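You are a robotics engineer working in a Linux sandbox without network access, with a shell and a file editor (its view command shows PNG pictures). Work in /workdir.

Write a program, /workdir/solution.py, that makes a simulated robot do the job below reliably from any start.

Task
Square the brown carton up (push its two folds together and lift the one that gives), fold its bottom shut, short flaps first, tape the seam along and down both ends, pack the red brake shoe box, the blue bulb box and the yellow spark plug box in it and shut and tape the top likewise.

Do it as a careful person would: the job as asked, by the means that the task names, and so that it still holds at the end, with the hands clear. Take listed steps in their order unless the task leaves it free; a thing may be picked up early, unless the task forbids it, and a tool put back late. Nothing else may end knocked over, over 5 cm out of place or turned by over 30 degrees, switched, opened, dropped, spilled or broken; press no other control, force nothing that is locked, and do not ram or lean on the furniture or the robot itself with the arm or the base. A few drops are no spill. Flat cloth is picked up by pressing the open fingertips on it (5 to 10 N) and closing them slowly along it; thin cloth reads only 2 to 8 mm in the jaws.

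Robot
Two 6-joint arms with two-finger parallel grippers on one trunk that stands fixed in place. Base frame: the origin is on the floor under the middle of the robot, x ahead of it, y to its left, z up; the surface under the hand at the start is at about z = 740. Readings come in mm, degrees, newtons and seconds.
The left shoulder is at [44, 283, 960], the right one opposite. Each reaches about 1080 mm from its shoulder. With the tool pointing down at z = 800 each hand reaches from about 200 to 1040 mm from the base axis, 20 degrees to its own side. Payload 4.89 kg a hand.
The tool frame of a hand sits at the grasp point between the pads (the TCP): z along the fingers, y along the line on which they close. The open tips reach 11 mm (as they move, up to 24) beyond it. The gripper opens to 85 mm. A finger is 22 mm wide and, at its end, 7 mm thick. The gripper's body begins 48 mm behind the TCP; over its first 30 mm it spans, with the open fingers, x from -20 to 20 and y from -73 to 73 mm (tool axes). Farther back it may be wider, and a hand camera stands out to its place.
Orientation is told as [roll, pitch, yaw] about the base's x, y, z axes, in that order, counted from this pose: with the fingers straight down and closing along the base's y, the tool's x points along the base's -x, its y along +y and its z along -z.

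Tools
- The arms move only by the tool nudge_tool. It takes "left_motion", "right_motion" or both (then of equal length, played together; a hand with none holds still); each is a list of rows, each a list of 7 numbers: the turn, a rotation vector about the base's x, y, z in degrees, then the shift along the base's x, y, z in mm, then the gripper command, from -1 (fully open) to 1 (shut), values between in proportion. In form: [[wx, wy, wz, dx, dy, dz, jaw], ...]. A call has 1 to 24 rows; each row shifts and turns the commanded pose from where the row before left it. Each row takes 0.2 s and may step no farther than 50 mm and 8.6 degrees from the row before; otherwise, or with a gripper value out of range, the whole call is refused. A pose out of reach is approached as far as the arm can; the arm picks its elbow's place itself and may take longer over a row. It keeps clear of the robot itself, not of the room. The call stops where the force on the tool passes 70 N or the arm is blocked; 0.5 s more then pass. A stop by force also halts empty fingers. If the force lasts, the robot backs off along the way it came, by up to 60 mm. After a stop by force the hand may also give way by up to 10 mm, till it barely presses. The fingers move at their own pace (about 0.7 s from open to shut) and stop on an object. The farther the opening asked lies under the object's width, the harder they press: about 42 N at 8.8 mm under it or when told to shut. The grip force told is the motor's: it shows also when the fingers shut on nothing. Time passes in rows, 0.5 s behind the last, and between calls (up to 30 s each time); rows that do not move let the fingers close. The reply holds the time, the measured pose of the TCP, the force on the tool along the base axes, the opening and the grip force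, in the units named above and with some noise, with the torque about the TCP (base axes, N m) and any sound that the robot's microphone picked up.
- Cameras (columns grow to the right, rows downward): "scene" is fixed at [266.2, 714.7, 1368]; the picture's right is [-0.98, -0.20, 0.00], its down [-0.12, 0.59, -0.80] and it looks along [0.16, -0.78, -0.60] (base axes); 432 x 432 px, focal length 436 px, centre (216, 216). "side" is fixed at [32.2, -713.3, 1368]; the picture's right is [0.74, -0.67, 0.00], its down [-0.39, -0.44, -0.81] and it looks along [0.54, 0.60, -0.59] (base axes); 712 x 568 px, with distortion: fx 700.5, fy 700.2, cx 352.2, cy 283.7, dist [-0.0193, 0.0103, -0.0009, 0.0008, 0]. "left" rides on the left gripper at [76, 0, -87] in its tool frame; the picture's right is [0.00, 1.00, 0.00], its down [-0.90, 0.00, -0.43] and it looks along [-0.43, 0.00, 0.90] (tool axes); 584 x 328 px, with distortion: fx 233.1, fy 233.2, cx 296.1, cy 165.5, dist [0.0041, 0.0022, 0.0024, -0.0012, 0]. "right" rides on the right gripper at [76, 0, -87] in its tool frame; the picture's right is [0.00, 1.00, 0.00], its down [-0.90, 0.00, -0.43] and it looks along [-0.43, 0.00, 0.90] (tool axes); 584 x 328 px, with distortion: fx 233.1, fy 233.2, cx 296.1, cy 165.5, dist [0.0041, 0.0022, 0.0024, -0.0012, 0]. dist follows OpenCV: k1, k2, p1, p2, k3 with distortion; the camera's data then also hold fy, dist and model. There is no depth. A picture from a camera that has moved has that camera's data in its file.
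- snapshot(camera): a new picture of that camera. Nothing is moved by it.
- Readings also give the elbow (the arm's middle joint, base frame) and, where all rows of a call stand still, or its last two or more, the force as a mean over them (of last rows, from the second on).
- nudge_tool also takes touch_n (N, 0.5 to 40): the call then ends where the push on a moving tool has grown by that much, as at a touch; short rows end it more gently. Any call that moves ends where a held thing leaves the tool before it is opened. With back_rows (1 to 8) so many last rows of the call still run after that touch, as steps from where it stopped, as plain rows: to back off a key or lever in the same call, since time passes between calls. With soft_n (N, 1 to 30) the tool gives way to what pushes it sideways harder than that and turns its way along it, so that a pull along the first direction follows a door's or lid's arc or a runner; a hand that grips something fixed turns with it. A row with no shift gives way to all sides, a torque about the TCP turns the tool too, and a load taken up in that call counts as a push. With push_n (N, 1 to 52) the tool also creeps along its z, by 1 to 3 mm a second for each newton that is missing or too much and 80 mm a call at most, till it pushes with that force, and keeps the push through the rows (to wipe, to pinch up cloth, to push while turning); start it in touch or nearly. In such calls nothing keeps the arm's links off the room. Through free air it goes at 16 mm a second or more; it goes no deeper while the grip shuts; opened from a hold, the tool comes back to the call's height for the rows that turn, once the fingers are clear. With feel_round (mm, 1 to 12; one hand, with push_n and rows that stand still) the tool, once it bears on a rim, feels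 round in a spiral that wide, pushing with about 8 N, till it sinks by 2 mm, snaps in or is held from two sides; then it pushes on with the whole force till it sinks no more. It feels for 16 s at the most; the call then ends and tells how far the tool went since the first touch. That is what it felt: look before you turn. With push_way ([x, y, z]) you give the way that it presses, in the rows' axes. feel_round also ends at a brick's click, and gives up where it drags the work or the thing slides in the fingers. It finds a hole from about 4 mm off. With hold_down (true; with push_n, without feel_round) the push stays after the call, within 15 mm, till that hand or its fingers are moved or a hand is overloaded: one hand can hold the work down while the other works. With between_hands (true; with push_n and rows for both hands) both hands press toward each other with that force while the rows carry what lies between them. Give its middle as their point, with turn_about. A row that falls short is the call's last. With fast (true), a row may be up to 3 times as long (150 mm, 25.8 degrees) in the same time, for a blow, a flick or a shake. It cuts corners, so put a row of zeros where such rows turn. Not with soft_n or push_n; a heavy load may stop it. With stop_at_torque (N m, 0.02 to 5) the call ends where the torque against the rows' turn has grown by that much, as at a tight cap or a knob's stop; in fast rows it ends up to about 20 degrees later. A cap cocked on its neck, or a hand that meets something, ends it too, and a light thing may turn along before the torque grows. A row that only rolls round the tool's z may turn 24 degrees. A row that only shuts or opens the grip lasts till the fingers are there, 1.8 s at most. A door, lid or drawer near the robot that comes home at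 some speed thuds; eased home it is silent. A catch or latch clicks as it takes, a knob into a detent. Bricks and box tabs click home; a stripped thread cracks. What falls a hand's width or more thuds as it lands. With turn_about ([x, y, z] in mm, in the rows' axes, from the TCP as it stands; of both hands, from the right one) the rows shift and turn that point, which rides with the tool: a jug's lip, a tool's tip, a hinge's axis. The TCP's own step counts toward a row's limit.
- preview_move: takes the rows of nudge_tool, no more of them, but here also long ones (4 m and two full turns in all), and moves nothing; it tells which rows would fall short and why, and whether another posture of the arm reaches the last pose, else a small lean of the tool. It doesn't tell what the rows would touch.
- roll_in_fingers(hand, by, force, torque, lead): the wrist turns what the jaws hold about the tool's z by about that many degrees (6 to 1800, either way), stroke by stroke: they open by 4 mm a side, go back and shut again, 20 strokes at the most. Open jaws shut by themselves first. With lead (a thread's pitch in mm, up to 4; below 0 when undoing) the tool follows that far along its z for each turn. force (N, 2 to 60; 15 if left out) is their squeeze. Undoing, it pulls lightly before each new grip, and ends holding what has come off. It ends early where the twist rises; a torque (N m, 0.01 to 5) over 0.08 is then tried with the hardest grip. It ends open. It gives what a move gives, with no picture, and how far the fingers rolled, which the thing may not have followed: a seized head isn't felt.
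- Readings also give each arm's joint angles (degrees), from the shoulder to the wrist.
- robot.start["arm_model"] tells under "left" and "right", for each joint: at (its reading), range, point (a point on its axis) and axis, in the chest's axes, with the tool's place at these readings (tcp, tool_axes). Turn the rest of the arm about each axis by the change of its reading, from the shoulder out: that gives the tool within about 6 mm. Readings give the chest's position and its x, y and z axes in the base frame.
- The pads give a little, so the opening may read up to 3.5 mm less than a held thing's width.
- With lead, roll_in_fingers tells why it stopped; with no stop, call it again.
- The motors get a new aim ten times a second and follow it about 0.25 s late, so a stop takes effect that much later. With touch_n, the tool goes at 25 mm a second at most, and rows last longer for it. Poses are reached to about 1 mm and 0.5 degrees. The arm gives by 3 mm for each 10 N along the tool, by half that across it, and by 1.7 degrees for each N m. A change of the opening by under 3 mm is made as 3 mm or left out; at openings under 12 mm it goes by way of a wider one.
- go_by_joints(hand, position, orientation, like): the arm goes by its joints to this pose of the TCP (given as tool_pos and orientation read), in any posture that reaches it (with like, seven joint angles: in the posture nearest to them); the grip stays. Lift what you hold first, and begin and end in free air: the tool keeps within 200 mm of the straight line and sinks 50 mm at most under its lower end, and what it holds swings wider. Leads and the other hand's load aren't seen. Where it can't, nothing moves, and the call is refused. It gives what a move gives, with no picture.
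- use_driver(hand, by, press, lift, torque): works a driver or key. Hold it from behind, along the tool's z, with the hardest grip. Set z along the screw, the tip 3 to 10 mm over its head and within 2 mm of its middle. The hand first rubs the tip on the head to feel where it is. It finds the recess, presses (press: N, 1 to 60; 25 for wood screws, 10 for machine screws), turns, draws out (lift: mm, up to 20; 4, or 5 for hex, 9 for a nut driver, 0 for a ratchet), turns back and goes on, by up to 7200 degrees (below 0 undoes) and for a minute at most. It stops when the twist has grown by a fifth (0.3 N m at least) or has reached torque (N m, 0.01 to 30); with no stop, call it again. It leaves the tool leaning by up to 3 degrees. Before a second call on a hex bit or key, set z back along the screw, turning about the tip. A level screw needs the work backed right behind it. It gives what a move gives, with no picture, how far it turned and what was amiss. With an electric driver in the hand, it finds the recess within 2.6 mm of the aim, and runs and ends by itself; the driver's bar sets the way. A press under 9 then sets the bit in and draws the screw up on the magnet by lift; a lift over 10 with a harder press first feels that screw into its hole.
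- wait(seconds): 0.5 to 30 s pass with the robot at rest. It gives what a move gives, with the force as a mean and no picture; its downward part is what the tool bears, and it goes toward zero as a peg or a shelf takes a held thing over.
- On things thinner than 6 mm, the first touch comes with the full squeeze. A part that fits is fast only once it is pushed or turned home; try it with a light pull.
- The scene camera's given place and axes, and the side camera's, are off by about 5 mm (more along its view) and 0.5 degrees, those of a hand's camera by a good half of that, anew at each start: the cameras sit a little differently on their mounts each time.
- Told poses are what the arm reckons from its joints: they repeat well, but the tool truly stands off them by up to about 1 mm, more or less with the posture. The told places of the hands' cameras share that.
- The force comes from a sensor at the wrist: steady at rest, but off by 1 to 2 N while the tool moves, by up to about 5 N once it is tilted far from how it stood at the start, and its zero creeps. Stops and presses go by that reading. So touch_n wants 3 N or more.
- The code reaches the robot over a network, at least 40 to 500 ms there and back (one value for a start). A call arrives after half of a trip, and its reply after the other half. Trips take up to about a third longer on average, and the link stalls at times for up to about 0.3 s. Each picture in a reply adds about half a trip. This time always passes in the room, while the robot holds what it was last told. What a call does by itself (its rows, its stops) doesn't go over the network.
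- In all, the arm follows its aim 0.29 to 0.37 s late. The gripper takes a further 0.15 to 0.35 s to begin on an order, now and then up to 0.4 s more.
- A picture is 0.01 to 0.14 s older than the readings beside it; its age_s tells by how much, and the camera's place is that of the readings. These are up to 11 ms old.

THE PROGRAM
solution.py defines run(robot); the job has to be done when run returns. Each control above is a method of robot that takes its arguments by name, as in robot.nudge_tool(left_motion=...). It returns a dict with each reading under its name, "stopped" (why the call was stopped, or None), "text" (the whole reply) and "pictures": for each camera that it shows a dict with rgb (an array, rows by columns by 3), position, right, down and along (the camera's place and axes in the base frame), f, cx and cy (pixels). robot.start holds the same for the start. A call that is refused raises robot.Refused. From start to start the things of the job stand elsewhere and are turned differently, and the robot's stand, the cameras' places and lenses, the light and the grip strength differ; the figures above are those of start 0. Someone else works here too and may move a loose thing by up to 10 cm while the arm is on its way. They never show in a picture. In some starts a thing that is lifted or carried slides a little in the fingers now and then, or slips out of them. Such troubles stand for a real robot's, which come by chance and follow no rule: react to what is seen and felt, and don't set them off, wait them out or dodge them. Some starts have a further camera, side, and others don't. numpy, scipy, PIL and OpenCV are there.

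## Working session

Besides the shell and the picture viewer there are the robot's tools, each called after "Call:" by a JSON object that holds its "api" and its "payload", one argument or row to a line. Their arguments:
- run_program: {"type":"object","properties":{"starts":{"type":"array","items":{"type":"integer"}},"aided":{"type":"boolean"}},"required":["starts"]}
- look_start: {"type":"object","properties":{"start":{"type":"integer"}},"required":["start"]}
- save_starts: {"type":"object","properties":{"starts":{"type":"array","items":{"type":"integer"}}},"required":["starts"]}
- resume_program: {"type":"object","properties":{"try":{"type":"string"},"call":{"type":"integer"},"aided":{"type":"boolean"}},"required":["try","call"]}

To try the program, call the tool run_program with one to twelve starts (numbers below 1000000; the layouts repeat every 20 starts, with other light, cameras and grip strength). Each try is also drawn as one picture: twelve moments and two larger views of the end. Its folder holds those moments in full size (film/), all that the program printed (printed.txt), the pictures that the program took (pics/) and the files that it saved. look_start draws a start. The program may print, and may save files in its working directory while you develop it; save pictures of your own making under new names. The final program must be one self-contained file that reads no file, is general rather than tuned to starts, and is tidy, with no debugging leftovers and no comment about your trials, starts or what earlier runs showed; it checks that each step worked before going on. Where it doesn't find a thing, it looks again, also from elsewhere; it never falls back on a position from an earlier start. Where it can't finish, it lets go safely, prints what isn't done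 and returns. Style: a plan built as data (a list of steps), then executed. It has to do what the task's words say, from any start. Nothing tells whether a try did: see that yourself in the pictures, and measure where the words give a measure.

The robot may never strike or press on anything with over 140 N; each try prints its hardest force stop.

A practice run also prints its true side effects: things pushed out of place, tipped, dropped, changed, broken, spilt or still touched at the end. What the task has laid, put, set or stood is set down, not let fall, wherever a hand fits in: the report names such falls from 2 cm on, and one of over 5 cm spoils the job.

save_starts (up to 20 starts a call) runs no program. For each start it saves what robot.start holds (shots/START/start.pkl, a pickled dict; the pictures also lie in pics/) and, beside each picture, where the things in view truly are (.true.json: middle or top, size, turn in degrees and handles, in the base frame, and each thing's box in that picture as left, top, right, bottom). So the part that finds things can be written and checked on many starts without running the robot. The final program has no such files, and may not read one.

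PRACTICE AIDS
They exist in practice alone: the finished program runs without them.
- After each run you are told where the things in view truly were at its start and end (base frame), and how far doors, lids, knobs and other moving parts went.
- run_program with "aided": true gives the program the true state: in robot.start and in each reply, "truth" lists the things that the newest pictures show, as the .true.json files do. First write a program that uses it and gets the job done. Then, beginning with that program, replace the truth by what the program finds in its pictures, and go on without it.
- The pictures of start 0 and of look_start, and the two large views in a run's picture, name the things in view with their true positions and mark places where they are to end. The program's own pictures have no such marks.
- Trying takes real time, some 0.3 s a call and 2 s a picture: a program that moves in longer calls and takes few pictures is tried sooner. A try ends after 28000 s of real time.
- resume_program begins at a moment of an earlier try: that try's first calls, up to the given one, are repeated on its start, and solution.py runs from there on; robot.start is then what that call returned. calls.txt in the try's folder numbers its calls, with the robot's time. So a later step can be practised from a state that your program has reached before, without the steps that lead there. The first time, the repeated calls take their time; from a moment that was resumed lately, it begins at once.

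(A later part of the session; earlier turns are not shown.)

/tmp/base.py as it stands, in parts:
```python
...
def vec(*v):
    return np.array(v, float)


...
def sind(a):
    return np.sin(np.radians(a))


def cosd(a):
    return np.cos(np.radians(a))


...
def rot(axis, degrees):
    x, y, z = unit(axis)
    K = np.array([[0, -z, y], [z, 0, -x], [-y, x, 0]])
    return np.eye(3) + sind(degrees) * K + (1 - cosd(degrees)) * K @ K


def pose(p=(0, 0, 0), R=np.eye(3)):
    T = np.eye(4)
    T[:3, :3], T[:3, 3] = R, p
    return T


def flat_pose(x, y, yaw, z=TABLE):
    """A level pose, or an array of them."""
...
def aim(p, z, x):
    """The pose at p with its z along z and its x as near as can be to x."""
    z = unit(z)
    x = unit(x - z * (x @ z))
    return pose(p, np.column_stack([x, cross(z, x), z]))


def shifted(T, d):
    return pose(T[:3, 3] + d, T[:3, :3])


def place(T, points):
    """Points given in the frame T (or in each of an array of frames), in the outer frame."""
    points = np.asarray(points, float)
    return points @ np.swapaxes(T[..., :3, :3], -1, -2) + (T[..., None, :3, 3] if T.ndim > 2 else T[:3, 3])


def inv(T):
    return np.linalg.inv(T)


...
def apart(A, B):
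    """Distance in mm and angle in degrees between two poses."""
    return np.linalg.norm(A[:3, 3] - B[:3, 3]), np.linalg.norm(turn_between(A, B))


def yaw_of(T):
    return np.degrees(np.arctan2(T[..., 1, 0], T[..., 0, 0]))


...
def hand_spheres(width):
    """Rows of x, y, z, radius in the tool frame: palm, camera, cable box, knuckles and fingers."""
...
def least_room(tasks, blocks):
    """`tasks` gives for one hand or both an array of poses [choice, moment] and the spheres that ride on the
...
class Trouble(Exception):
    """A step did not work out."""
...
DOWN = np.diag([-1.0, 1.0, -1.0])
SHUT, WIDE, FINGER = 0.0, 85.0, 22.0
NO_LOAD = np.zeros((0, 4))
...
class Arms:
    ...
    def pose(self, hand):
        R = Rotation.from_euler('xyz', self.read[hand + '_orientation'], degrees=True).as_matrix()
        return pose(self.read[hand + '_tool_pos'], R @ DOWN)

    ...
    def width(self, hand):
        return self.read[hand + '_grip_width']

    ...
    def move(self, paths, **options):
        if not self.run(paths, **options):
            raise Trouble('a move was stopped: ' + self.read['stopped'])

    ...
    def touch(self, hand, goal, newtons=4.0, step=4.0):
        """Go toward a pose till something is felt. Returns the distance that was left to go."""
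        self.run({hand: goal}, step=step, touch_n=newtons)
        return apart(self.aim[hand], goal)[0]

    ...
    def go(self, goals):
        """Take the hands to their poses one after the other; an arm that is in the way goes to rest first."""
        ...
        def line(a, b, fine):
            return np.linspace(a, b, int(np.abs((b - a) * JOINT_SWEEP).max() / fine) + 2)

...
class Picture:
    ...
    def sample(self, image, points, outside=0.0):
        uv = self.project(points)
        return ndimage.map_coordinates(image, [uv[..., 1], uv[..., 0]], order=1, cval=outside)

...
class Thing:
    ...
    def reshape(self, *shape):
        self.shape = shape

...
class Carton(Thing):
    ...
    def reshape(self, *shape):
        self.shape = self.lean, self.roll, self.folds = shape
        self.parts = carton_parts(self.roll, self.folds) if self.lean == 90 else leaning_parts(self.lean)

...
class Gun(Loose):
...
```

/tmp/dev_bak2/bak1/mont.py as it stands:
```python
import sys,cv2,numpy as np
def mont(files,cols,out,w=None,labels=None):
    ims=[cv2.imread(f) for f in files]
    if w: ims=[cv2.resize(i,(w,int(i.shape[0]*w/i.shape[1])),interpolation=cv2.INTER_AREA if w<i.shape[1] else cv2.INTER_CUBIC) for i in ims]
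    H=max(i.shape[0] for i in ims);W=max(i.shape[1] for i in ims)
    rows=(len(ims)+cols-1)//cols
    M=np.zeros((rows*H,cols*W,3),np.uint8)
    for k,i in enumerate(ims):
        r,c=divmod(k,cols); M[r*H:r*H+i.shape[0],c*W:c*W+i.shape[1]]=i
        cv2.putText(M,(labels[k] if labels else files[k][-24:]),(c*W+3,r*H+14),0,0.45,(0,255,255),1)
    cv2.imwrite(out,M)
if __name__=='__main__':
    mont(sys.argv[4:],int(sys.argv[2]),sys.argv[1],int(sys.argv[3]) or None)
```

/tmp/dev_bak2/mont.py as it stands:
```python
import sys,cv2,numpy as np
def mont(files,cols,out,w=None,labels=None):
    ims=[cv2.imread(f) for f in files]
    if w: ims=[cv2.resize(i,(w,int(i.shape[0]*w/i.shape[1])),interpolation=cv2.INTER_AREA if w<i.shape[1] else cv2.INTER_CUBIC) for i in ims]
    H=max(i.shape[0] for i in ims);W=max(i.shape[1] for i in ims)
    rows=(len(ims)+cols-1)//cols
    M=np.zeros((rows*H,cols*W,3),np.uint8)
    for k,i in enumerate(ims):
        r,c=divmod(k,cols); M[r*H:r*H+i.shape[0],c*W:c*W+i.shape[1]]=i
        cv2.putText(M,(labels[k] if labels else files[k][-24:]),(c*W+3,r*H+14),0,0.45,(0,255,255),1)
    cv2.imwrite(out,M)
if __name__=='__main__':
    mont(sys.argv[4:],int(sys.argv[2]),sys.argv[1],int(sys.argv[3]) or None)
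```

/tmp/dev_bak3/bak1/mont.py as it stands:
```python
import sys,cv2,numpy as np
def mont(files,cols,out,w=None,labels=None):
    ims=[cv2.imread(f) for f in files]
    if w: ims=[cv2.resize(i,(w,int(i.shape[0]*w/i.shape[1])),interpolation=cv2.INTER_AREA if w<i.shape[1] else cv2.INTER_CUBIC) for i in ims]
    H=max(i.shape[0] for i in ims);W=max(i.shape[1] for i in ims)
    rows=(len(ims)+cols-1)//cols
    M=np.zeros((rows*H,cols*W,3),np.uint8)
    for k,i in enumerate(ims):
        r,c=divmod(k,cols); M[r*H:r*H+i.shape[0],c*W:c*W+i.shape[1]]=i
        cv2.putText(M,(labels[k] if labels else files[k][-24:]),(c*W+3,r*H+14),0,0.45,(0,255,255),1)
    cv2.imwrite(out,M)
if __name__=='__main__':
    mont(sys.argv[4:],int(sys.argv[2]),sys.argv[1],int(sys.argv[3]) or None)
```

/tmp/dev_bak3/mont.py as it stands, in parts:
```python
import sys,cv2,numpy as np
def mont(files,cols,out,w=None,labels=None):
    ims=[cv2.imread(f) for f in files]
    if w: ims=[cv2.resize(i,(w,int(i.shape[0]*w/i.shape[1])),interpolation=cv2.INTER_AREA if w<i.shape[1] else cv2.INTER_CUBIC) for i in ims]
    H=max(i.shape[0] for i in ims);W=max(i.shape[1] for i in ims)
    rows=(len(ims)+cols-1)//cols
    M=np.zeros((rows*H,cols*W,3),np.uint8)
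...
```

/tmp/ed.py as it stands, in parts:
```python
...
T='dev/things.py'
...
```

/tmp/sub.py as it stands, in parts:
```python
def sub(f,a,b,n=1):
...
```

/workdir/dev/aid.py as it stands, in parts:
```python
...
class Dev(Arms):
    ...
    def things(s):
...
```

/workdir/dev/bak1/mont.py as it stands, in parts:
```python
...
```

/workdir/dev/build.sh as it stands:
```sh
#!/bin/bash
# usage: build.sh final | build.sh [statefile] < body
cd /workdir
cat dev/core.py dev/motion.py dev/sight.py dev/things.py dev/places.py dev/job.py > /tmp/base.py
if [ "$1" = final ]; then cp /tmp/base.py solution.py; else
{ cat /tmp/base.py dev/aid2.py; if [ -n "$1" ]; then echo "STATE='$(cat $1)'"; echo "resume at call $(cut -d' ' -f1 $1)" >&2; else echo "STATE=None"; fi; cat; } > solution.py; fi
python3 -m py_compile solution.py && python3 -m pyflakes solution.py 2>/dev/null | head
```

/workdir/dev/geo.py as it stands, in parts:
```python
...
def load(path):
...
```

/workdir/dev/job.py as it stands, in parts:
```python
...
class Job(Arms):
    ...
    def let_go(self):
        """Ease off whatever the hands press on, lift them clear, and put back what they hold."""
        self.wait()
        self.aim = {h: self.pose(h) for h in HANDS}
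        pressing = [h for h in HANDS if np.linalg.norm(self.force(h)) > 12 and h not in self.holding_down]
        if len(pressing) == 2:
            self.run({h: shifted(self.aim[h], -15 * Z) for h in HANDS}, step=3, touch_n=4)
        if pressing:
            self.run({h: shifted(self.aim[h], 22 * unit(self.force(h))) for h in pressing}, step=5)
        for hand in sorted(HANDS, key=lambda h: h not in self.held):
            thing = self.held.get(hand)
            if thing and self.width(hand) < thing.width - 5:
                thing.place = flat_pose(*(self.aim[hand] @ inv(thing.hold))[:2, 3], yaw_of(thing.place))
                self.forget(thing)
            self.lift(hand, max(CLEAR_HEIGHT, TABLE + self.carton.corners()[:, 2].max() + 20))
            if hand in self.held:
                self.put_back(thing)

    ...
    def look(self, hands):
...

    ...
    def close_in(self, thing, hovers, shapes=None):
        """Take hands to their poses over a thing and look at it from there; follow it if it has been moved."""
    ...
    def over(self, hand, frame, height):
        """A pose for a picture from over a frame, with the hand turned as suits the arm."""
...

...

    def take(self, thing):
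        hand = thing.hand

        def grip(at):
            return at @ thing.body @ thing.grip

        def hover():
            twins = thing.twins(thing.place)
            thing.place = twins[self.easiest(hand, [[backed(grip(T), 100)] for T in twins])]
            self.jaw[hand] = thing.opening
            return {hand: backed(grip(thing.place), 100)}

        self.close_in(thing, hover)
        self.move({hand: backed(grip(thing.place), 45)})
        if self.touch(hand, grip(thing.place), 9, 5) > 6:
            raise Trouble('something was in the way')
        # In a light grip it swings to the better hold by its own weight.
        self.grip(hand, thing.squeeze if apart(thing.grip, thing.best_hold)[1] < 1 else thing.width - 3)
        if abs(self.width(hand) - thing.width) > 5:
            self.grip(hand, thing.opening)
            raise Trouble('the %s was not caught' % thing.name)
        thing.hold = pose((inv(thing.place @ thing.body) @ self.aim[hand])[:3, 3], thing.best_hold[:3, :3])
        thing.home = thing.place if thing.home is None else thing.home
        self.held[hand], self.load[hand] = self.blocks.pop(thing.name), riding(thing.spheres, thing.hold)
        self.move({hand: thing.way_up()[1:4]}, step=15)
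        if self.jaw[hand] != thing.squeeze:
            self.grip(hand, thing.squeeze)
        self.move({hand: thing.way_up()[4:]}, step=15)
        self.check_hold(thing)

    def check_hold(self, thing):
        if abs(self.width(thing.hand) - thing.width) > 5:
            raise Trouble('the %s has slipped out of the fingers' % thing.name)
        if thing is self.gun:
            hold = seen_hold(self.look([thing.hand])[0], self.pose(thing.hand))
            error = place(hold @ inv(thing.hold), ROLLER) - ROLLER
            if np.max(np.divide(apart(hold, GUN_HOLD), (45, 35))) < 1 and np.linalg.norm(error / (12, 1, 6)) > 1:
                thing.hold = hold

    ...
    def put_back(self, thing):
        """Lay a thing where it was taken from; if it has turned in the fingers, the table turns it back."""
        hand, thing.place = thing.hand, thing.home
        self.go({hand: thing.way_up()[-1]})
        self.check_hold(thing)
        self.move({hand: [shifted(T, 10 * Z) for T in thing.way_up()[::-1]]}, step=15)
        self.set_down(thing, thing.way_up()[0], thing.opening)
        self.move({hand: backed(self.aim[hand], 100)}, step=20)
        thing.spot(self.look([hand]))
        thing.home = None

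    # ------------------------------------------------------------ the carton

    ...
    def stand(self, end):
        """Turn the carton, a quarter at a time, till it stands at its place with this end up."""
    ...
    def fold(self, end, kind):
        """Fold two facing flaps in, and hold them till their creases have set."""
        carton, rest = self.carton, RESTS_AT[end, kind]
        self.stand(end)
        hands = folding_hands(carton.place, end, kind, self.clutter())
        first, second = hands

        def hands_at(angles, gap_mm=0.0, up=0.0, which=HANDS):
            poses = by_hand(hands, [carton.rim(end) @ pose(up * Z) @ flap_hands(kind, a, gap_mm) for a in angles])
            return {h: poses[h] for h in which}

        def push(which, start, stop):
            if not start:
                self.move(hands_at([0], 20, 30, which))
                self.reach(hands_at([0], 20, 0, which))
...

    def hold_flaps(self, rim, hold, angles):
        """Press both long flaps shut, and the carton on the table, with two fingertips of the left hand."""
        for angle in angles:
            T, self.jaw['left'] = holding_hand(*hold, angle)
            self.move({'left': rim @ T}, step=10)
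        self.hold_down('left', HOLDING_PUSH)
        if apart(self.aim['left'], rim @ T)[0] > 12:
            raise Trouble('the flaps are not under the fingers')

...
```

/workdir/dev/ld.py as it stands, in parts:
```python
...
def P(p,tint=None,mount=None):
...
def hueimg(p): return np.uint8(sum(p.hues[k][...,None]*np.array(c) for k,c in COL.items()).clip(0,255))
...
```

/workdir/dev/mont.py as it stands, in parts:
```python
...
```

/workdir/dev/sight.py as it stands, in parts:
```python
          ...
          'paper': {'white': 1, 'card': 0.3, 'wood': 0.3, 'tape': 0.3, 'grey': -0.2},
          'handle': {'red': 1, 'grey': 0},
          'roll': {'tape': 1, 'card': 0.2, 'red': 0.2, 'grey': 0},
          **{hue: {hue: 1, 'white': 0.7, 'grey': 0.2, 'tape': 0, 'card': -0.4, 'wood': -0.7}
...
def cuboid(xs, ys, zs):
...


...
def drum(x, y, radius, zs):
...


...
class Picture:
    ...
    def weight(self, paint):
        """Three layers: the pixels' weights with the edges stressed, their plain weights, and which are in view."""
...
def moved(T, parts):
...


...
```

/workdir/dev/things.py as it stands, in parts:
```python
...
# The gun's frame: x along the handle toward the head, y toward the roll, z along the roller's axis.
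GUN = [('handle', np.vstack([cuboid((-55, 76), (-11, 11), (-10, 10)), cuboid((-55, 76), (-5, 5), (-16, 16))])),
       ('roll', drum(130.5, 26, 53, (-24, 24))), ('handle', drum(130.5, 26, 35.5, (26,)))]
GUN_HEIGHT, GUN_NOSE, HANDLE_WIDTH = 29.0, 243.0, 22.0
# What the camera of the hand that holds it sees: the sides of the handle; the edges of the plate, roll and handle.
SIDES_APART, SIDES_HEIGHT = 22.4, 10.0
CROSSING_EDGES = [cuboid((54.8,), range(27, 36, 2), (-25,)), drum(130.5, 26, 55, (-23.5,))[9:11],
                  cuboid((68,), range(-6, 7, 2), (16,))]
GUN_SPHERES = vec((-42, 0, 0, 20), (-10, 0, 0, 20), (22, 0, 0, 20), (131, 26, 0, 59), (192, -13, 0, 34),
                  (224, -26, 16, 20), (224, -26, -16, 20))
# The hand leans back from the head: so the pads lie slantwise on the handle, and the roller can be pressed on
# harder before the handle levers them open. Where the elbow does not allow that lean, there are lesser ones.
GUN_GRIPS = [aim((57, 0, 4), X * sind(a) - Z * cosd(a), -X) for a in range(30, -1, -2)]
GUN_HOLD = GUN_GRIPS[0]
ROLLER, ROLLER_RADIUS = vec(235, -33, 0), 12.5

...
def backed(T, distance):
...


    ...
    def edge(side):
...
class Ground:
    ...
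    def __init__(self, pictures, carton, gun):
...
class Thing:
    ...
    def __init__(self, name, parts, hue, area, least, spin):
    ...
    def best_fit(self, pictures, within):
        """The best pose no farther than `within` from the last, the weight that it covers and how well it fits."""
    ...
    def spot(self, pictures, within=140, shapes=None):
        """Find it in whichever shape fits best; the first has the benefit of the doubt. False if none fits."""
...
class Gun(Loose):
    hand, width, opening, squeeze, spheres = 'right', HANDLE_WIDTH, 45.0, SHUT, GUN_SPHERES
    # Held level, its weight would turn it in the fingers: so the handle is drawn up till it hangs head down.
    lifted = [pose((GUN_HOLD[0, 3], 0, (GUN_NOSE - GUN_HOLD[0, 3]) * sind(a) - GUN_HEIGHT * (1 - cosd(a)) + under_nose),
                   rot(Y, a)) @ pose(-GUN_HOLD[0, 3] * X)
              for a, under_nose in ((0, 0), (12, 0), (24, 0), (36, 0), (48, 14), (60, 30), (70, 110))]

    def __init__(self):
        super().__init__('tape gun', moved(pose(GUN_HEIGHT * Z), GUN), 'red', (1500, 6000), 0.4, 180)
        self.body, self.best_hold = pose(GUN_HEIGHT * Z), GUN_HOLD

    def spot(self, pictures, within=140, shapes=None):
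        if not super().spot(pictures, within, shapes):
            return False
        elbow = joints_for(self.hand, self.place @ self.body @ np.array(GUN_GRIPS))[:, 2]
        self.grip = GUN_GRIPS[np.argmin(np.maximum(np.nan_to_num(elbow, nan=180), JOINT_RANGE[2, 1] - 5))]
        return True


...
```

```bash
cd /workdir
python3 dev/mont.py /tmp/m.png 3 584 runs/056_start25/d0.png runs/056_start25/odd0.png runs/056_start25/odd2.png runs/056_start29/d0.png runs/056_start29/odd0.png runs/056_start29/odd2.png runs/056_start27/d0.png runs/056_start27/odd0.png runs/056_start27/odd2.png
```

```text
(no output)
```

View /tmp/m.png

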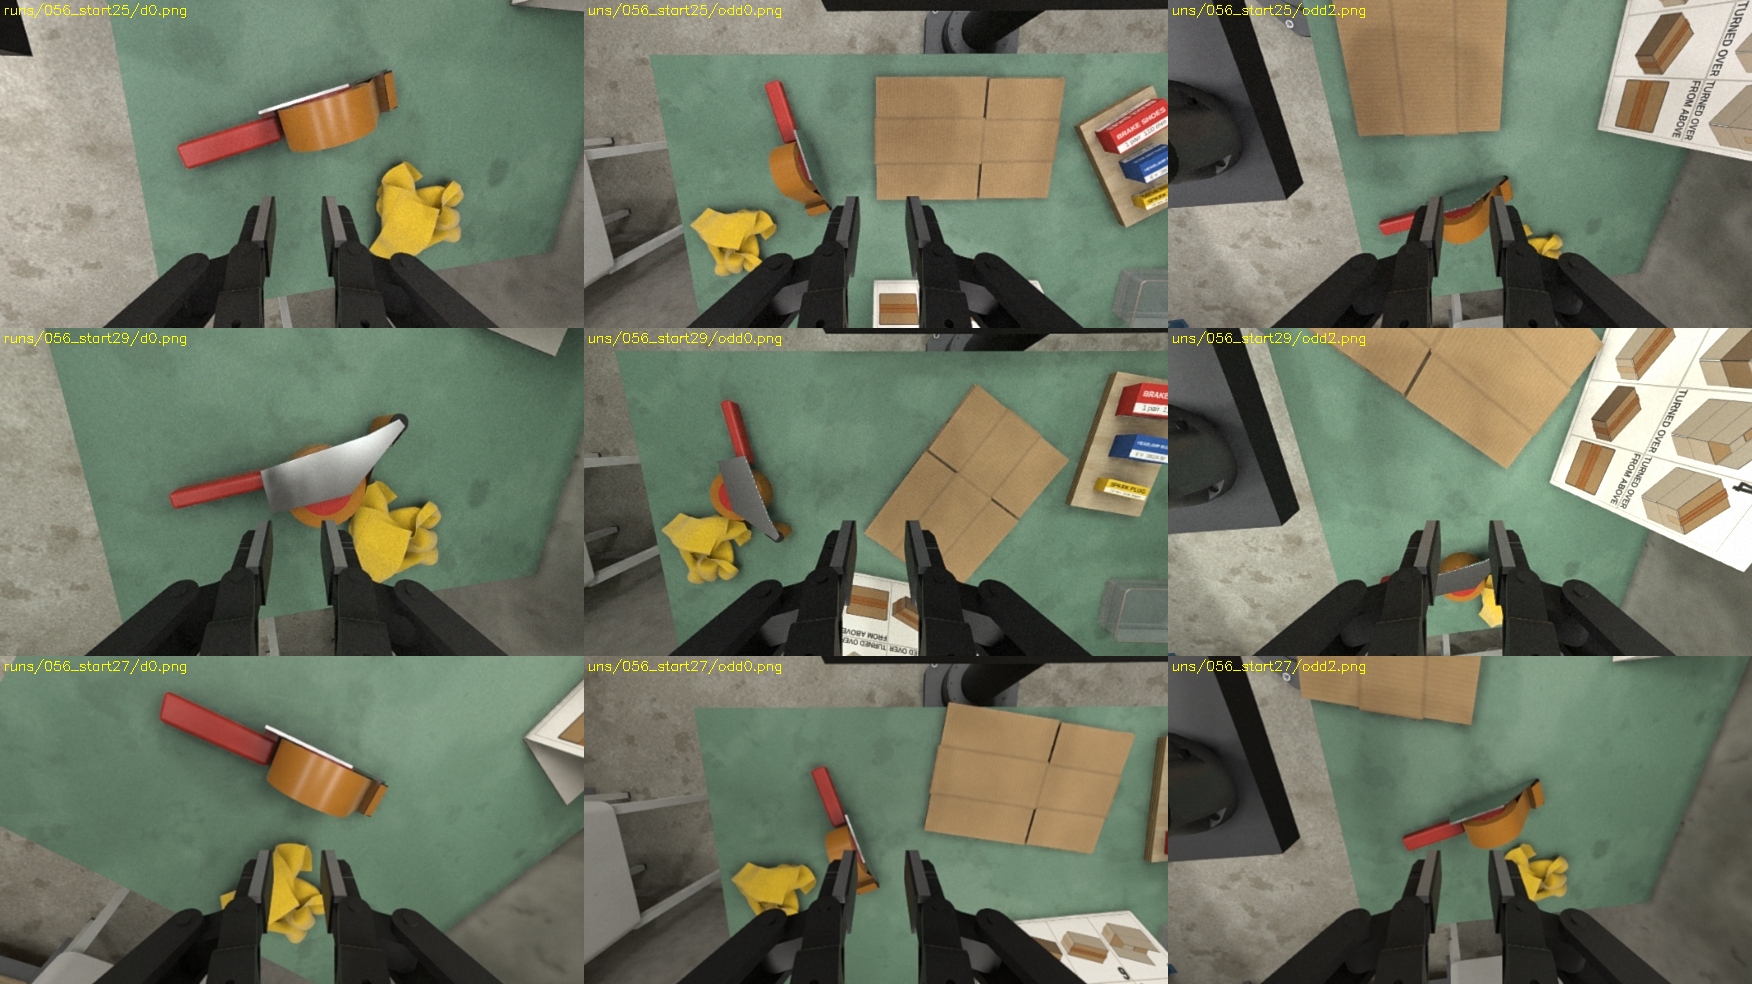

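```bash
cd /workdir; cat dev/ld.py; cat /tmp/sub.py; python3 - <<'E'
import json
for s in (25,29,27):
    d=json.load(open('runs/056_start%d/d0.json'%s)); print([t for t in d['truth'] if 'gun' in t['name']])
for f in ('runs/052_start21/t228.json','runs/055_start30/t135.json','runs/055_start30/c133r.json','runs/055_start30/c128r.json'):
    d=json.load(open(f)); print([t for t in d['truth'] if 'gun' in t['name']])
E
for s in 36 31; do grep -E "right_grip_width: 2[0-9]" runs/055_start$s/text.txt | head -4 | grep -oE "^[0-9]+ |right_grip_width: [0-9.]+|right_finger_force: [0-9.]+" | tr '\n' ' '; echo; done
```

```text
import sys,json,pickle,time,glob; exec(open('/tmp/base.py').read())
def L(p):
    d=json.load(open(p+'.json')); d={k:(np.array(v) if k in('position','right','down','along','dist') else v) for k,v in d.items()}; d['rgb']=cv2.imread(p+'.png')[:,:,::-1].copy()
    d['hidden']=[]; h=d.get('hand')
    if h in HANDS and 'read' in d:
        r=d['read']; T=pose(r[h+'_tool_pos'],Rotation.from_euler('xyz',r[h+'_orientation'],degrees=True).as_matrix()@DOWN); w=r[h+'_grip_width']; H=hand_parts(w)
        if h=='left' and r[h+'_finger_force']>10:
            k=min(BOX_SIZES,key=lambda k:abs(BOX_SIZES[k][1]-w)); H+=[place(inv(box_grip(k,BOX_SIZES[k])),centred(BOX_SIZES[k]))]
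        d['hidden']=[place(T,x) for x in H]
    return d
def P(p,tint=None,mount=None):
    d=L(p); q=Picture(d,np.array(d['tint']) if tint is None else tint,np.array(d['mount']) if mount is None else mount); q.d=d; q.T={t['name'].replace('brown carton ',''):t for t in d['truth'] or []}; return q
COL={'table':(0,160,0),'card':(200,150,90),'wood':(240,220,170),'tape':(255,120,0),'red':(255,0,0),'blue':(0,0,255),'yellow':(255,255,0),'grey':(70,70,70),'white':(255,255,255)}
def hueimg(p): return np.uint8(sum(p.hues[k][...,None]*np.array(c) for k,c in COL.items()).clip(0,255))
def draw(p,parts,col=(255,0,255),img=None,k=1):
    img=cv2.resize(p.rgb,None,fx=k,fy=k,interpolation=cv2.INTER_CUBIC) if img is None else img
    for _,pts in parts: cv2.polylines(img,[cv2.convexHull(np.int32(np.clip(((p.project(pts)+.5)*k-.5)*16,-1e5,1e5)))],True,col,1,cv2.LINE_AA,4)
    return img
def show(ims,cols=2):
    ims=list(ims)
    while len(ims)%cols: ims.append(0*ims[0])
    cv2.imwrite('/tmp/m.png',np.vstack([np.hstack(ims[r:r+cols]) for r in range(0,len(ims),cols)])[:,:,::-1])
def sub(f,a,b,n=1):
    s=open(f).read(); assert a in s,(f,a); open(f,'w').write(s.replace(a,b) if n==0 else s.replace(a,b,n))
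[{'name': 'red tape gun', 'centre': [449.0, -628.0, 786.0], 'size': [307.0, 125.0, 58.0], 'yaw': 17.0, 'tilt': 90, 'foot_top_z': [706.0, 865.0], 'handles': [[362.0, -654.0, 758.0]]}]
[{'name': 'red tape gun', 'centre': [451.0, -739.0, 767.0], 'size': [307.0, 125.0, 58.0], 'yaw': 12.0, 'tilt': 176, 'foot_top_z': [727.0, 808.0], 'handles': [[356.0, -741.0, 761.0]]}]
[{'name': 'red tape gun', 'centre': [512.0, -522.0, 786.0], 'size': [307.0, 125.0, 58.0], 'yaw': 21.0, 'tilt': 90, 'foot_top_z': [706.0, 865.0], 'handles': [[427.0, -554.0, 758.0]]}]
[]
[]
[]
[]
119  right_grip_width: 21.8 right_finger_force: 7.5 120  right_grip_width: 21.8 right_finger_force: 7.9 121  right_grip_width: 21.8 right_finger_force: 19.6 122  right_grip_width: 21.8 right_finger_force: 19.7 
123  right_grip_width: 22.1 right_finger_force: 16.0 124  right_grip_width: 22.1 right_finger_force: 15.7 125  right_grip_width: 22.1 right_finger_force: 39.3 126  right_grip_width: 22.1 right_finger_force: 38.5 
```

```bash
cd /workdir; export OMP_NUM_THREADS=1; python3 - <<'E'
exec(open('dev/ld.py').read())
p=P('runs/056_start29/d0')
body=flat_pose(356,-741,12,761)@pose(R=rot(Y,-4)@rot(X,180))
# rectify the plate plane
xs,ys=np.meshgrid(np.arange(-70,270,0.4),np.arange(100,-80,-0.4))
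pts=place(body,np.stack([xs,ys,0*xs-27],-1).reshape(-1,3)).reshape(xs.shape+(3,))
img=np.dstack([p.sample(p.rgb[...,c].astype(float),pts) for c in range(3)]).astype(np.uint8).copy()
for x in range(-50,270,50): cv2.line(img,(int((x+70)/.4),0),(int((x+70)/.4),450),(0,255,255),1)
for y in range(-50,100,50): cv2.line(img,(0,int((100-y)/.4)),(850,int((100-y)/.4)),(0,255,255),1)
h=cv2.resize(hueimg(p),(801,450))
cv2.imwrite('/tmp/m.png',np.hstack([img,h])[:,:,::-1])
E
```

```text
(no output)
```

View /tmp/m.png

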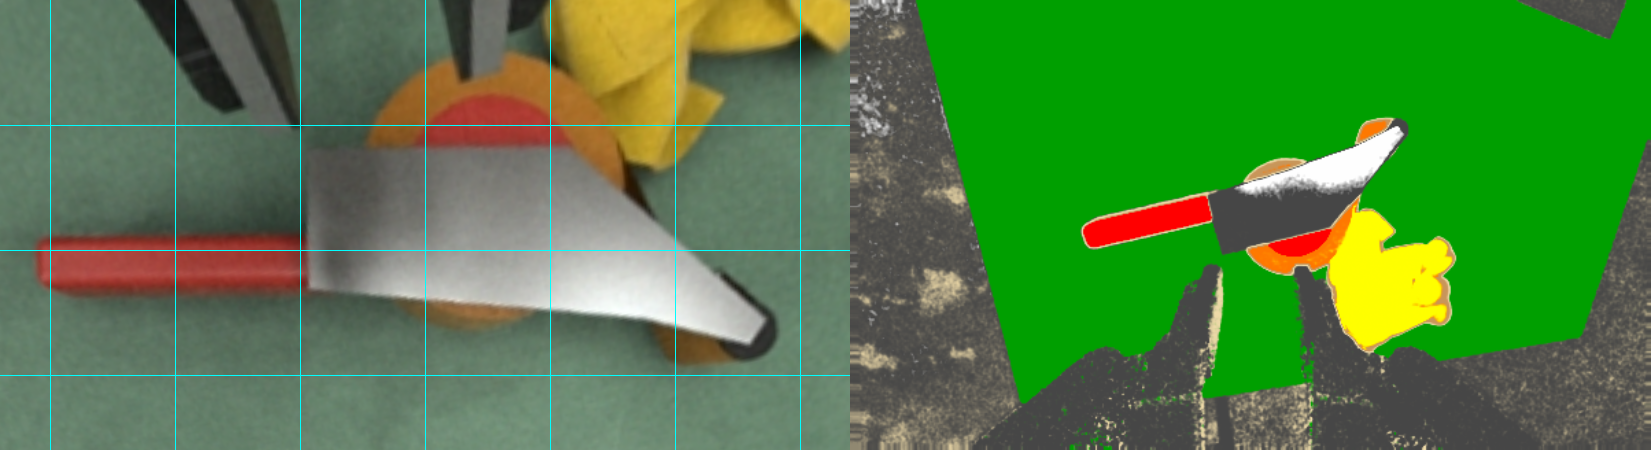

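```bash
cd /workdir; export OMP_NUM_THREADS=1; cp -r dev /tmp/dev_bak4; cat dev/dry.py | head -90; python3 - <<'E'
import pickle,numpy as np
Ls=pickle.load(open('dev/layouts.pkl','rb'))
for k in sorted(Ls):
    g=Ls[k]['red tape gun']; h=np.array(g['handles'][0]); d=Ls[k].get('yellow duster',{}).get('centre')
    print(k,h,g['yaw'],'r %.0f'%np.hypot(h[0]-38-60,h[1]+420),'duster',d)
E
```

```text
# kinematic dry run of the whole plan on the recorded layouts (no physics, no pictures)
import os,sys,time,pickle,warnings,traceback; warnings.simplefilter('ignore'); exec(open('/tmp/base.py').read())
W=pickle.load(open('dev/worlds.pkl','rb')); LAY=pickle.load(open('dev/layouts.pkl','rb'))
NAME={'red':'red brake shoe box','blue':'blue bulb box','yellow':'yellow spark plug box'}
xy=lambda T:(round(T[0,3]),round(T[1,3]),round(float(yaw_of(T))))
class R:
    class Refused(Exception): pass
    start={h+k:v for h in HANDS for k,v in (('_tool_pos',REST[h][:3,3]),('_orientation',[0,0,0]),('_finger_force',0),('_grip_width',85))}
class Dry(Job):
    def __init__(s,n,seed=0,moves=()):
        super().__init__(R); s.n=n; s.low={}; s.rows=0; s.rng=np.random.default_rng(seed); s.moves=dict(moves); s.target=None; s.carries=0
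    def survey(s):
        w=W[s.n]; g=Ground.__new__(Ground); g.__dict__.update(w['ground']); g.table=Block(*g.table)
        s.blocks.update({'ground':g,'leaflet':Block(w['L']@LEAFLET_FOOT@pose((10,0,149)),(10,210,149)),'shelf':Block(pose((g.back-100,0,1475)),(200,1000,100))})
        s.carton.place=w['C']; s.gun.place=flat_pose(*xy(w['G']))
        for k,b in s.boxes.items(): u=LAY[s.n][NAME[k]]; b.place=flat_pose(*u['centre'][:2],u['yaw'])
        s.gun.spot([])
        for t in (s.carton,s.gun,*s.boxes.values()): s.blocks[t.name]=t
        for h in HANDS: s.aim[h]=survey_views(h)[-1]
    def pose(s,h): return s.aim[h] if hasattr(s,'aim') else REST[h]
    def width(s,h): return getattr(s,'w',{}).get(h,85) if not hasattr(s,'jaw') else max(s.jaw[h],s.target.width if s.target is not None and s.target.hand==h and s.jaw[h]<s.target.width else 0)
    def force(s,h): return vec(20,20,0)*0+s.f
    f=np.zeros(3)
    def wait(s,*a): pass
    def look(s,h): return []
    def squeeze(s,hands,goals,axis): s.move(by_hand(hands,goals)); return [20,20]
    def hold_down(s,h,n): s.holding_down.add(h)
    def check_hold(s,t): pass
    def take(s,t): s.target=t; super().take(t)
    def carry(s,*a):
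        s.carries+=1; s.cl=getattr(s,'cl',[])+[(s.step,int(a[1]),int(a[2]),round(carrying_room(s.carton.place,a[0][None],s.carton.roll,a[1],a[2],s.carton.folds,s.clutter())[0]))]; s.f=vec(20,20,0)*np.sign(a[0][:3,0]); super().carry(*a); s.f=np.zeros(3); s.carton.place=s.carton.place@flat_pose(*s.rng.normal(0,(2,2,1)),z=0)
    def hold_flaps(s,rim,hold,angles):
        super().hold_flaps(rim,hold,angles)
        if len(angles)>1: s.carton.place=s.carton.place@flat_pose(1,-3,3,z=0)
    def close_in(s,thing,*a):
        key=(s.step,thing.name)
        if key in s.moves: thing.jump=s.moves.pop(key)
        super().close_in(thing,*a)
    def touch(s,hand,goal,n=4,step=4):
        left={4:24,3.5:12}.get(n,0); d=apart(s.aim[hand],goal)[0]; s.move({hand:blend(s.aim[hand],goal,max(0,1-left/max(d,1e-6)))}); return left
    def roll(s,*a):
        for p in super().roll(*a): s.sounds+='rip'*2; yield p
    def run(s,paths,step=45,turn=8,**o):
        s.sounds+='rip'; s.holding_down-=set(paths)
        paths={h:[p] if np.ndim(p)==2 else list(p) for h,p in paths.items()}; P={h:[] for h in HANDS}
        for goals in zip(*paths.values()):
            goals={**s.aim,**dict(zip(paths,goals))}; n=int(max(np.max(np.divide(apart(s.aim[h],goals[h]),(25,6))) for h in HANDS))+1
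            s.rows+=int(max(np.max(np.divide(apart(s.aim[h],goals[h]),(step,turn)))-1e-6 for h in HANDS))+1
            for h in HANDS: P[h]+=[blend(s.aim[h],goals[h],(i+1)/n) for i in range(n)]
            s.aim=goals
        bodies=[]
        for h in HANDS:
            q=joints_for(h,np.array(P[h])); bodies.append(arm_spheres(h,q,s.spheres(h)))
            if h not in paths: continue
            B={k:v for k,v in s.blocks.items() if k in('leaflet','shelf') or (k=='ground' or k=='tape gun') and not(s.target is not None and s.target.hand==h) or s.travelling}
            for k,v in clearances(h,q,s.spheres(h),B).items(): s.lowest(h[0]+'.'+k+('%d'%(1+np.minimum(q-JOINT_RANGE[:,0],JOINT_RANGE[:,1]-q).min(0).argmin()) if k=='joints' else '')+'*'*s.travelling,v.min())
            if np.isnan(q).any(): s.read['stopped']='reach'; return False
        s.lowest('arms',gap(*bodies).min()); return True
    travelling=False
    def travel(s,*a):
        s.travelling=True
        try: super().travel(*a)
        finally: s.travelling=False
    def lowest(s,k,v): s.low[k]=min(s.low.get(k,1e9),v)
def spot(t,pictures,within=140,shapes=None):
    if shapes: t.reshape(*shapes[0])
    if getattr(t,'jump',None) is not None: t.place=shifted(t.place,t.jump[:2]@np.eye(3)[:2])@pose(R=rot(Z,t.jump[2])); t.jump=None
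    return True
Thing.spot=Box.spot=spot;  Carton.tape_seen=lambda *a:[1]
def dry(n,seed=0,moves=(),limit=6):
    j=Dry(n,seed,moves); t0=time.time(); o=[]
    for k,(name,step,*a) in enumerate(PLAN):
        j.step=k; j.low={}; j.target=None
        try: (j.survey if k==0 else lambda:step(j,*a))()
        except Trouble as e: o.append('%d: FAIL %s @%s'%(k,e,[f.name for f in traceback.extract_tb(sys.exc_info()[2])][2:5])); break
        finally:
            low={a:round(v) for a,v in j.low.items() if v<limit}
            if low: o.append('%d:%s'%(k,str(low).replace("'",'').replace(' ','')))
    print(n,xy(j.turning) if j.turning is not None else '',xy(j.closing) if j.closing is not None else '','c%d r%d %.0fs'%(j.carries,j.rows,time.time()-t0),' '.join(o),str(getattr(j,'cl','')).replace(' ',''),flush=True)
if __name__=='__main__':
    for n in map(int,sys.argv[1:]): dry(n)
0 [ 345. -573.  769.] -3.0 r 291 duster [659.0, -743.0, 762.0]
1 [ 347. -579.  769.] -2.0 r 295 duster [609.0, -743.0, 762.0]
2 [ 573. -630.  769.] 0.0 r 519 duster [859.0, -793.0, 762.0]
3 [ 317. -557.  769.] 0.0 r 258 duster [609.0, -743.0, 762.0]
4 [ 336. -654.  769.] -7.0 r 334 duster [609.0, -843.0, 762.0]
5 [ 367. -607.  769.] 0.0 r 328 duster [659.0, -793.0, 762.0]
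6 [ 336. -601.  769.] -9.0 r 299 duster [609.0, -793.0, 762.0]
7 [ 437. -520.  769.] 6.0 r 353 duster [659.0, -693.0, 762.0]
8 [ 392. -617.  769.] -6.0 r 354 duster [659.0, -793.0, 762.0]
9 [ 374. -660.  769.] -4.0 r 366 duster [609.0, -843.0, 762.0]Traceback (most recent call last):
  File "<stdin>", line 4, in <module>
KeyError: 'red tape gun'
```

```bash
cd /workdir; export OMP_NUM_THREADS=1; python3 - <<'E'
exec(open('/tmp/sub.py').read())
t='dev/things.py'; j='dev/job.py'
sub(t,"""GUN = [('handle', np.vstack([cuboid((-55, 76), (-11, 11), (-10, 10)), cuboid((-55, 76), (-5, 5), (-16, 16))])),
       ('roll', drum(130.5, 26, 53, (-24, 24))), ('handle', drum(130.5, 26, 35.5, (26,)))]
GUN_HEIGHT, GUN_NOSE, HANDLE_WIDTH = 29.0, 243.0, 22.0
""","""GUN = [('handle', np.vstack([cuboid((-55, 76), (-11, 11), (-10, 10)), cuboid((-55, 76), (-5, 5), (-16, 16))])),
       ('roll', drum(130.5, 26, 53, (-24, 24)))]
GUN_TOP = [('handle', drum(130.5, 26, 35.5, (26,)))]
GUN_BOTTOM = [('handle', drum(130.5, 26, 35.5, (-25,))),
              ('metal', vec((55, -12, -27), (55, 43, -27), (160, 43, -27), (237, -27, -27), (230, -35, -27)))]
GUN_HEIGHT, GUN_NOSE, HANDLE_WIDTH, HANDLE_END = 29.0, 243.0, 22.0, vec(-38, 0, 0)
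# It lies on its plate; after a fall it may also lie on its back, or stand on edge. For each posture: the gun's pose
# over its place, the parts that are seen from above, and the width of its handle.
ON_PLATE, ON_BACK, ON_ROLL, ON_ROLLER = range(4)
POSTURES = [(pose(GUN_HEIGHT * Z), GUN + GUN_TOP, HANDLE_WIDTH),
            (pose(21 * Z, rot(Y, -4) @ rot(X, 180)), GUN + GUN_BOTTOM, HANDLE_WIDTH),
            (pose(31 * Z, rot(Y, -22) @ rot(X, -90)), GUN, 32.0), (pose(18 * Z, rot(Y, -7) @ rot(X, 90)), GUN, 32.0)]
HANGING_SPHERES = vec((0, 0, 75, 45), (0, 0, 185, 85), (0, 0, 270, 70))
""")
sub(t,"""    hand, width, opening, squeeze, spheres = 'right', HANDLE_WIDTH, 45.0, SHUT, GUN_SPHERES
""","""    hand, opening, squeeze, spheres, best_hold = 'right', 45.0, SHUT, GUN_SPHERES, GUN_HOLD
""")
sub(t,"""        super().__init__('tape gun', moved(pose(GUN_HEIGHT * Z), GUN), 'red', (1500, 6000), 0.4, 180)
        self.body, self.best_hold = pose(GUN_HEIGHT * Z), GUN_HOLD
""","""        super().__init__('tape gun', None, 'red', (1500, 6000), 0.4, 180)
        self.reshape(ON_PLATE)

    def reshape(self, posture):
        self.shape, self.posture = (posture,), posture
        self.body, parts, self.width = POSTURES[posture]
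        self.parts = moved(self.body, parts)

    def shapes(self):
        postures = [ON_PLATE] if self.home is None else range(len(POSTURES))
        return [(p,) for p in sorted(postures, key=lambda p: p != self.posture)]

    def fetching(self, lean, turn):
        \"\"\"Tool poses that take it by the end of its handle, draw it up till it hangs, stand it on its nose at its home,
        and lay it down there: on its plate or, if it is on edge, on its roll, from where it is tipped over.\"\"\"
        def at_end(at, posture, lean, turn):
            return backed(at @ pose(place(POSTURES[posture][0], HANDLE_END), rot(Y, lean) @ rot(Z, turn) @ DOWN), 15)

        on_edge, other_way = self.posture in (ON_ROLL, ON_ROLLER), self.posture in (ON_BACK, ON_ROLLER)
        home = self.home @ (flat_pose(50, 55, 22, 0) if on_edge else pose(30 * X))
        lying = shifted(at_end(home, ON_ROLL if on_edge else ON_PLATE, 0, turn + 180 * other_way), 8 * Z)
        length, nose_ahead = GUN_NOSE - HANDLE_END[0], 60 * on_edge + (-70 if other_way else 30)
        angles = np.linspace(np.degrees(np.arcsin(max(nose_ahead, 0) / length)), 90, 12)
        arc = [(length - nose_ahead, angles[0])] + [(length * (1 - sind(a)), a) for a in angles]
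        laying = [shifted(lying, out * home[:3, 0] + (length - 25) * cosd(a) / cosd(angles[0]) * Z) for out, a in arc]
        tipping = [home @ pose((0, -27, 6), rot(X, a)) @ pose(27 * Y) @ inv(home) @ lying for a in (15, 30, 45, 55)]
        hanging = shifted(at_end(self.place, self.posture, 0, turn), 370 * Z)
        return [at_end(self.place, self.posture, lean, turn), hanging] + laying + tipping * on_edge
""")
sub('dev/sight.py',"""          'handle': {'red': 1, 'grey': 0},
""","""          'handle': {'red': 1, 'grey': 0}, 'metal': {'grey': 0.7, 'white': 0.7, 'wood': 0, 'table': -0.5},
""")
sub(j,"""            if thing and self.width(hand) < thing.width - 5:
""","""            if thing and not self.holds(thing):
""")
sub(j,"""        if abs(self.width(hand) - thing.width) > 5:
            self.grip(hand, thing.opening)
            raise Trouble('the %s was not caught' % thing.name)
        thing.hold""","""        thing.hold""")
sub(j,"""        self.move({hand: backed(grip(thing.place), 45)})
        if self.touch(hand, grip(thing.place), 9, 5) > 6:
            raise Trouble('something was in the way')
        # In a light grip it swings to the better hold by its own weight.
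        self.grip(hand, thing.squeeze if apart(thing.grip, thing.best_hold)[1] < 1 else thing.width - 3)
""","""        # In a light grip it swings to the better hold by its own weight.
        self.catch(thing, grip(thing.place), lightly=apart(thing.grip, thing.best_hold)[1] > 1)
""")
sub(j,"""    def take(self, thing):
""","""    def holds(self, thing):
        return abs(self.width(thing.hand) - thing.width) < 5 and self.read[thing.hand + '_finger_force'] > 2.5

    def catch(self, thing, grip, lightly):
        \"\"\"Go down on a thing from just over it, and shut the fingers.\"\"\"
        self.move({thing.hand: backed(grip, 45)})
        if self.touch(thing.hand, grip, 9, 5) > 6:
            raise Trouble('something was in the way')
        self.grip(thing.hand, thing.width - 3 if lightly else thing.squeeze)
        if not self.holds(thing):
            self.grip(thing.hand, thing.width + 25)
            raise Trouble('the %s was not caught' % thing.name)

    def take(self, thing):
""")
sub(j,"""        if abs(self.width(thing.hand) - thing.width) > 5:
            raise Trouble('the %s has slipped""","""        if not self.holds(thing):
            raise Trouble('the %s has slipped""",0)
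sub(j,"""        thing.spot(self.look([hand]))
        thing.home = None
""","""        thing.home = None
        thing.spot(self.look([hand]))
""")
sub(j,"""    def hold_flaps(self, rim, hold, angles):
""","""    def recover_gun(self):
        \"\"\"After a fall, see to it that the gun lies on its plate again, about where it was taken from.\"\"\"
        gun = self.gun
        for _ in range(4):
            self.close_in(gun, lambda: {'right': self.over('right', gun.place @ pose(70 * X), 330)})
            if gun.posture == ON_PLATE and np.max(np.divide(apart(gun.place, gun.home), (90, 25))) < 1:
                return
            self.fetch_gun()
        raise Trouble('the gun does not lie as it should')

    def fetch_gun(self):
        \"\"\"Bring the gun home hanging in a light grip, in which it swings as it is drawn up and laid down.\"\"\"
        gun = self.gun
        ways = np.array([gun.fetching(*choice) for choice in ((0, 0), (25, 0), (0, 180))])
        tall = {name: block for name, block in self.blocks.items() if name in ('carton', 'leaflet', 'shelf')}
        room = least_room({'right': (ways[:, :, None], hand_spheres(gun.width))}, tall).min(1)
        grip, hanging, *laying = ways[np.argmax(np.minimum(room, 20))]
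        self.jaw['right'] = gun.width + 30
        self.go({'right': backed(grip, 110)})
        self.catch(gun, grip, lightly=True)
        try:
            self.load['right'] = HANGING_SPHERES
            del self.blocks[gun.name]
            self.move({'right': [shifted(grip, 120 * Z), hanging]}, step=15)
            self.go({'right': shifted(laying[0], 110 * Z)})
            self.move({'right': shifted(laying[0], 45 * Z)}, step=15)
            self.touch('right', shifted(laying[0], -20 * Z), 3.5, 3)
            self.move({'right': laying}, step=12)
        finally:
            self.load['right'], self.blocks[gun.name], gun.place = NO_LOAD, gun, gun.home
        self.grip('right', gun.width + 14)
        self.move({'right': backed(self.aim['right'], 110)}, step=15)
        gun.reshape(ON_PLATE)

    def hold_flaps(self, rim, hold, angles):
""")
sub(j,"""        self.stand(end)
        sprung, shut""","""        self.stand(end)
        if gun.home is not None:
            self.recover_gun()
        sprung, shut""")
E
dev/build.sh final; cat > /tmp/t_post.py <<'E'
exec(open('dev/ld.py').read())
def test(names,prev=None):
    ps=[P(n) for n in names]; g=Gun(); g.home=np.eye(4); g.place=prev; o=[]
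    for k in range(4):
        g.reshape(k); T,tot,q=g.best_fit(ps,1e9); o.append('%d:%5d q%.2f %s'%(k,tot,q,T is not None and (round(T[0,3]),round(T[1,3]),round(float(yaw_of(T))))))
    t=ps[0].T.get('red tape gun'); print(names[0][5:],len(names),' | '.join(o),t and (t['handles'][0],t['yaw'],t['tilt']))
for s in (25,29,27):
    test(['runs/056_start%d/d0'%s]); test(['runs/056_start%d/odd%d'%(s,k) for k in range(4)]); test(['runs/056_start%d/odd0'%s])
test(['runs/055_start30/c%03dr'%k for k in (128,130,133,135)])
for s in (25,29,27): test([sorted(glob.glob('runs/056_start%d/c00*r.json'%s))[0][:-5]])
E
python3 /tmp/t_post.py
```

```text
056_start25/d0 1 0: 1596 q-0.02 (357, -656, 9) | 1: 2042 q0.27 (363, -655, -171) | 2: 3917 q0.80 (357, -656, 15) | 3: 4136 q0.83 (359, -656, 16) ([362.0, -654.0, 758.0], 17.0, 90)
056_start25/odd0 4 0: 1719 q0.01 (364, -651, 3) | 1: 1627 q0.25 (361, -653, -168) | 2: 3050 q0.55 (358, -652, 13) | 3: 3322 q0.60 (361, -656, 16) ([362.0, -654.0, 758.0], 17.0, 90)
056_start25/odd0 1 0: 1025 q0.01 (356, -653, 10) | 1: 1092 q0.28 (361, -655, -168) | 2: 1822 q0.60 (358, -653, 14) | 3: 2011 q0.67 (361, -656, 16) ([362.0, -654.0, 758.0], 17.0, 90)
056_start29/d0 1 0: 1901 q0.09 (352, -747, -9) | 1: 5140 q0.67 (353, -741, 12) | 2: 1589 q0.13 (346, -743, 2) | 3: 1872 q0.18 (348, -745, 3) ([356.0, -741.0, 761.0], 12.0, 176)
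056_start29/odd0 4 0: 2744 q0.35 (352, -744, -11) | 1: 5156 q0.68 (351, -743, 12) | 2: 2046 q0.27 (351, -740, 9) | 3: 2281 q0.31 (355, -745, 12) None
056_start29/odd0 1 0: 1724 q0.33 (351, -745, -10) | 1: 3190 q0.69 (351, -743, 12) | 2: 1381 q0.29 (350, -743, 8) | 3: 1701 q0.37 (350, -747, 10) None
056_start27/d0 1 0: 1705 q0.01 (427, -553, 14) | 1: 1171 q-0.01 (428, -552, -168) | 2: 4310 q0.82 (422, -554, 19) | 3: 4475 q0.85 (423, -554, 20) ([427.0, -554.0, 758.0], 21.0, 90)
056_start27/odd0 4 0: 1873 q-0.11 (419, -552, 12) | 1:  974 q-0.12 (420, -556, -166) | 2: 3930 q0.59 (421, -553, 18) | 3: 4198 q0.62 (425, -555, 20) ([427.0, -554.0, 758.0], 21.0, 90)
056_start27/odd0 1 0:  988 q0.09 (421, -554, 12) | 1:  583 q-0.15 (424, -551, 33) | 2: 1533 q0.64 (420, -554, 18) | 3: 1636 q0.71 (424, -555, 19) ([427.0, -554.0, 758.0], 21.0, 90)
055_start30/c128r 4 0: 1903 q0.31 (165, -647, -52) | 1: 1673 q0.43 (422, 77, -135) | 2: 2542 q0.66 (165, -640, -37) | 3: 2372 q0.63 (156, -663, -24) None
056_start25/c004r 1 0: 1223 q0.07 (374, -604, 0) | 1: 1125 q0.84 (400, 102, 129) | 2: 1185 q0.58 (401, 89, 141) | 3: 1271 q0.94 (403, 102, 130) ([367.0, -607.0, 769.0], 0.0, 0)
056_start29/c004r 1 0: 1022 q-0.02 (369, -659, -4) | 1:  517 q-0.36 (373, -669, -9) | 2:  741 q-0.13 (357, -657, 5) | 3:  632 q0.60 (281, 126, 88) None
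056_start27/c004r 1 0: 1115 q0.02 (438, -521, 7) | 1:  237 q-0.38 (569, -502, -150) | 2:  803 q-0.00 (431, -522, 19) | 3:  752 q-0.02 (436, -523, 20) ([437.0, -520.0, 769.0], 6.0, 0)
```

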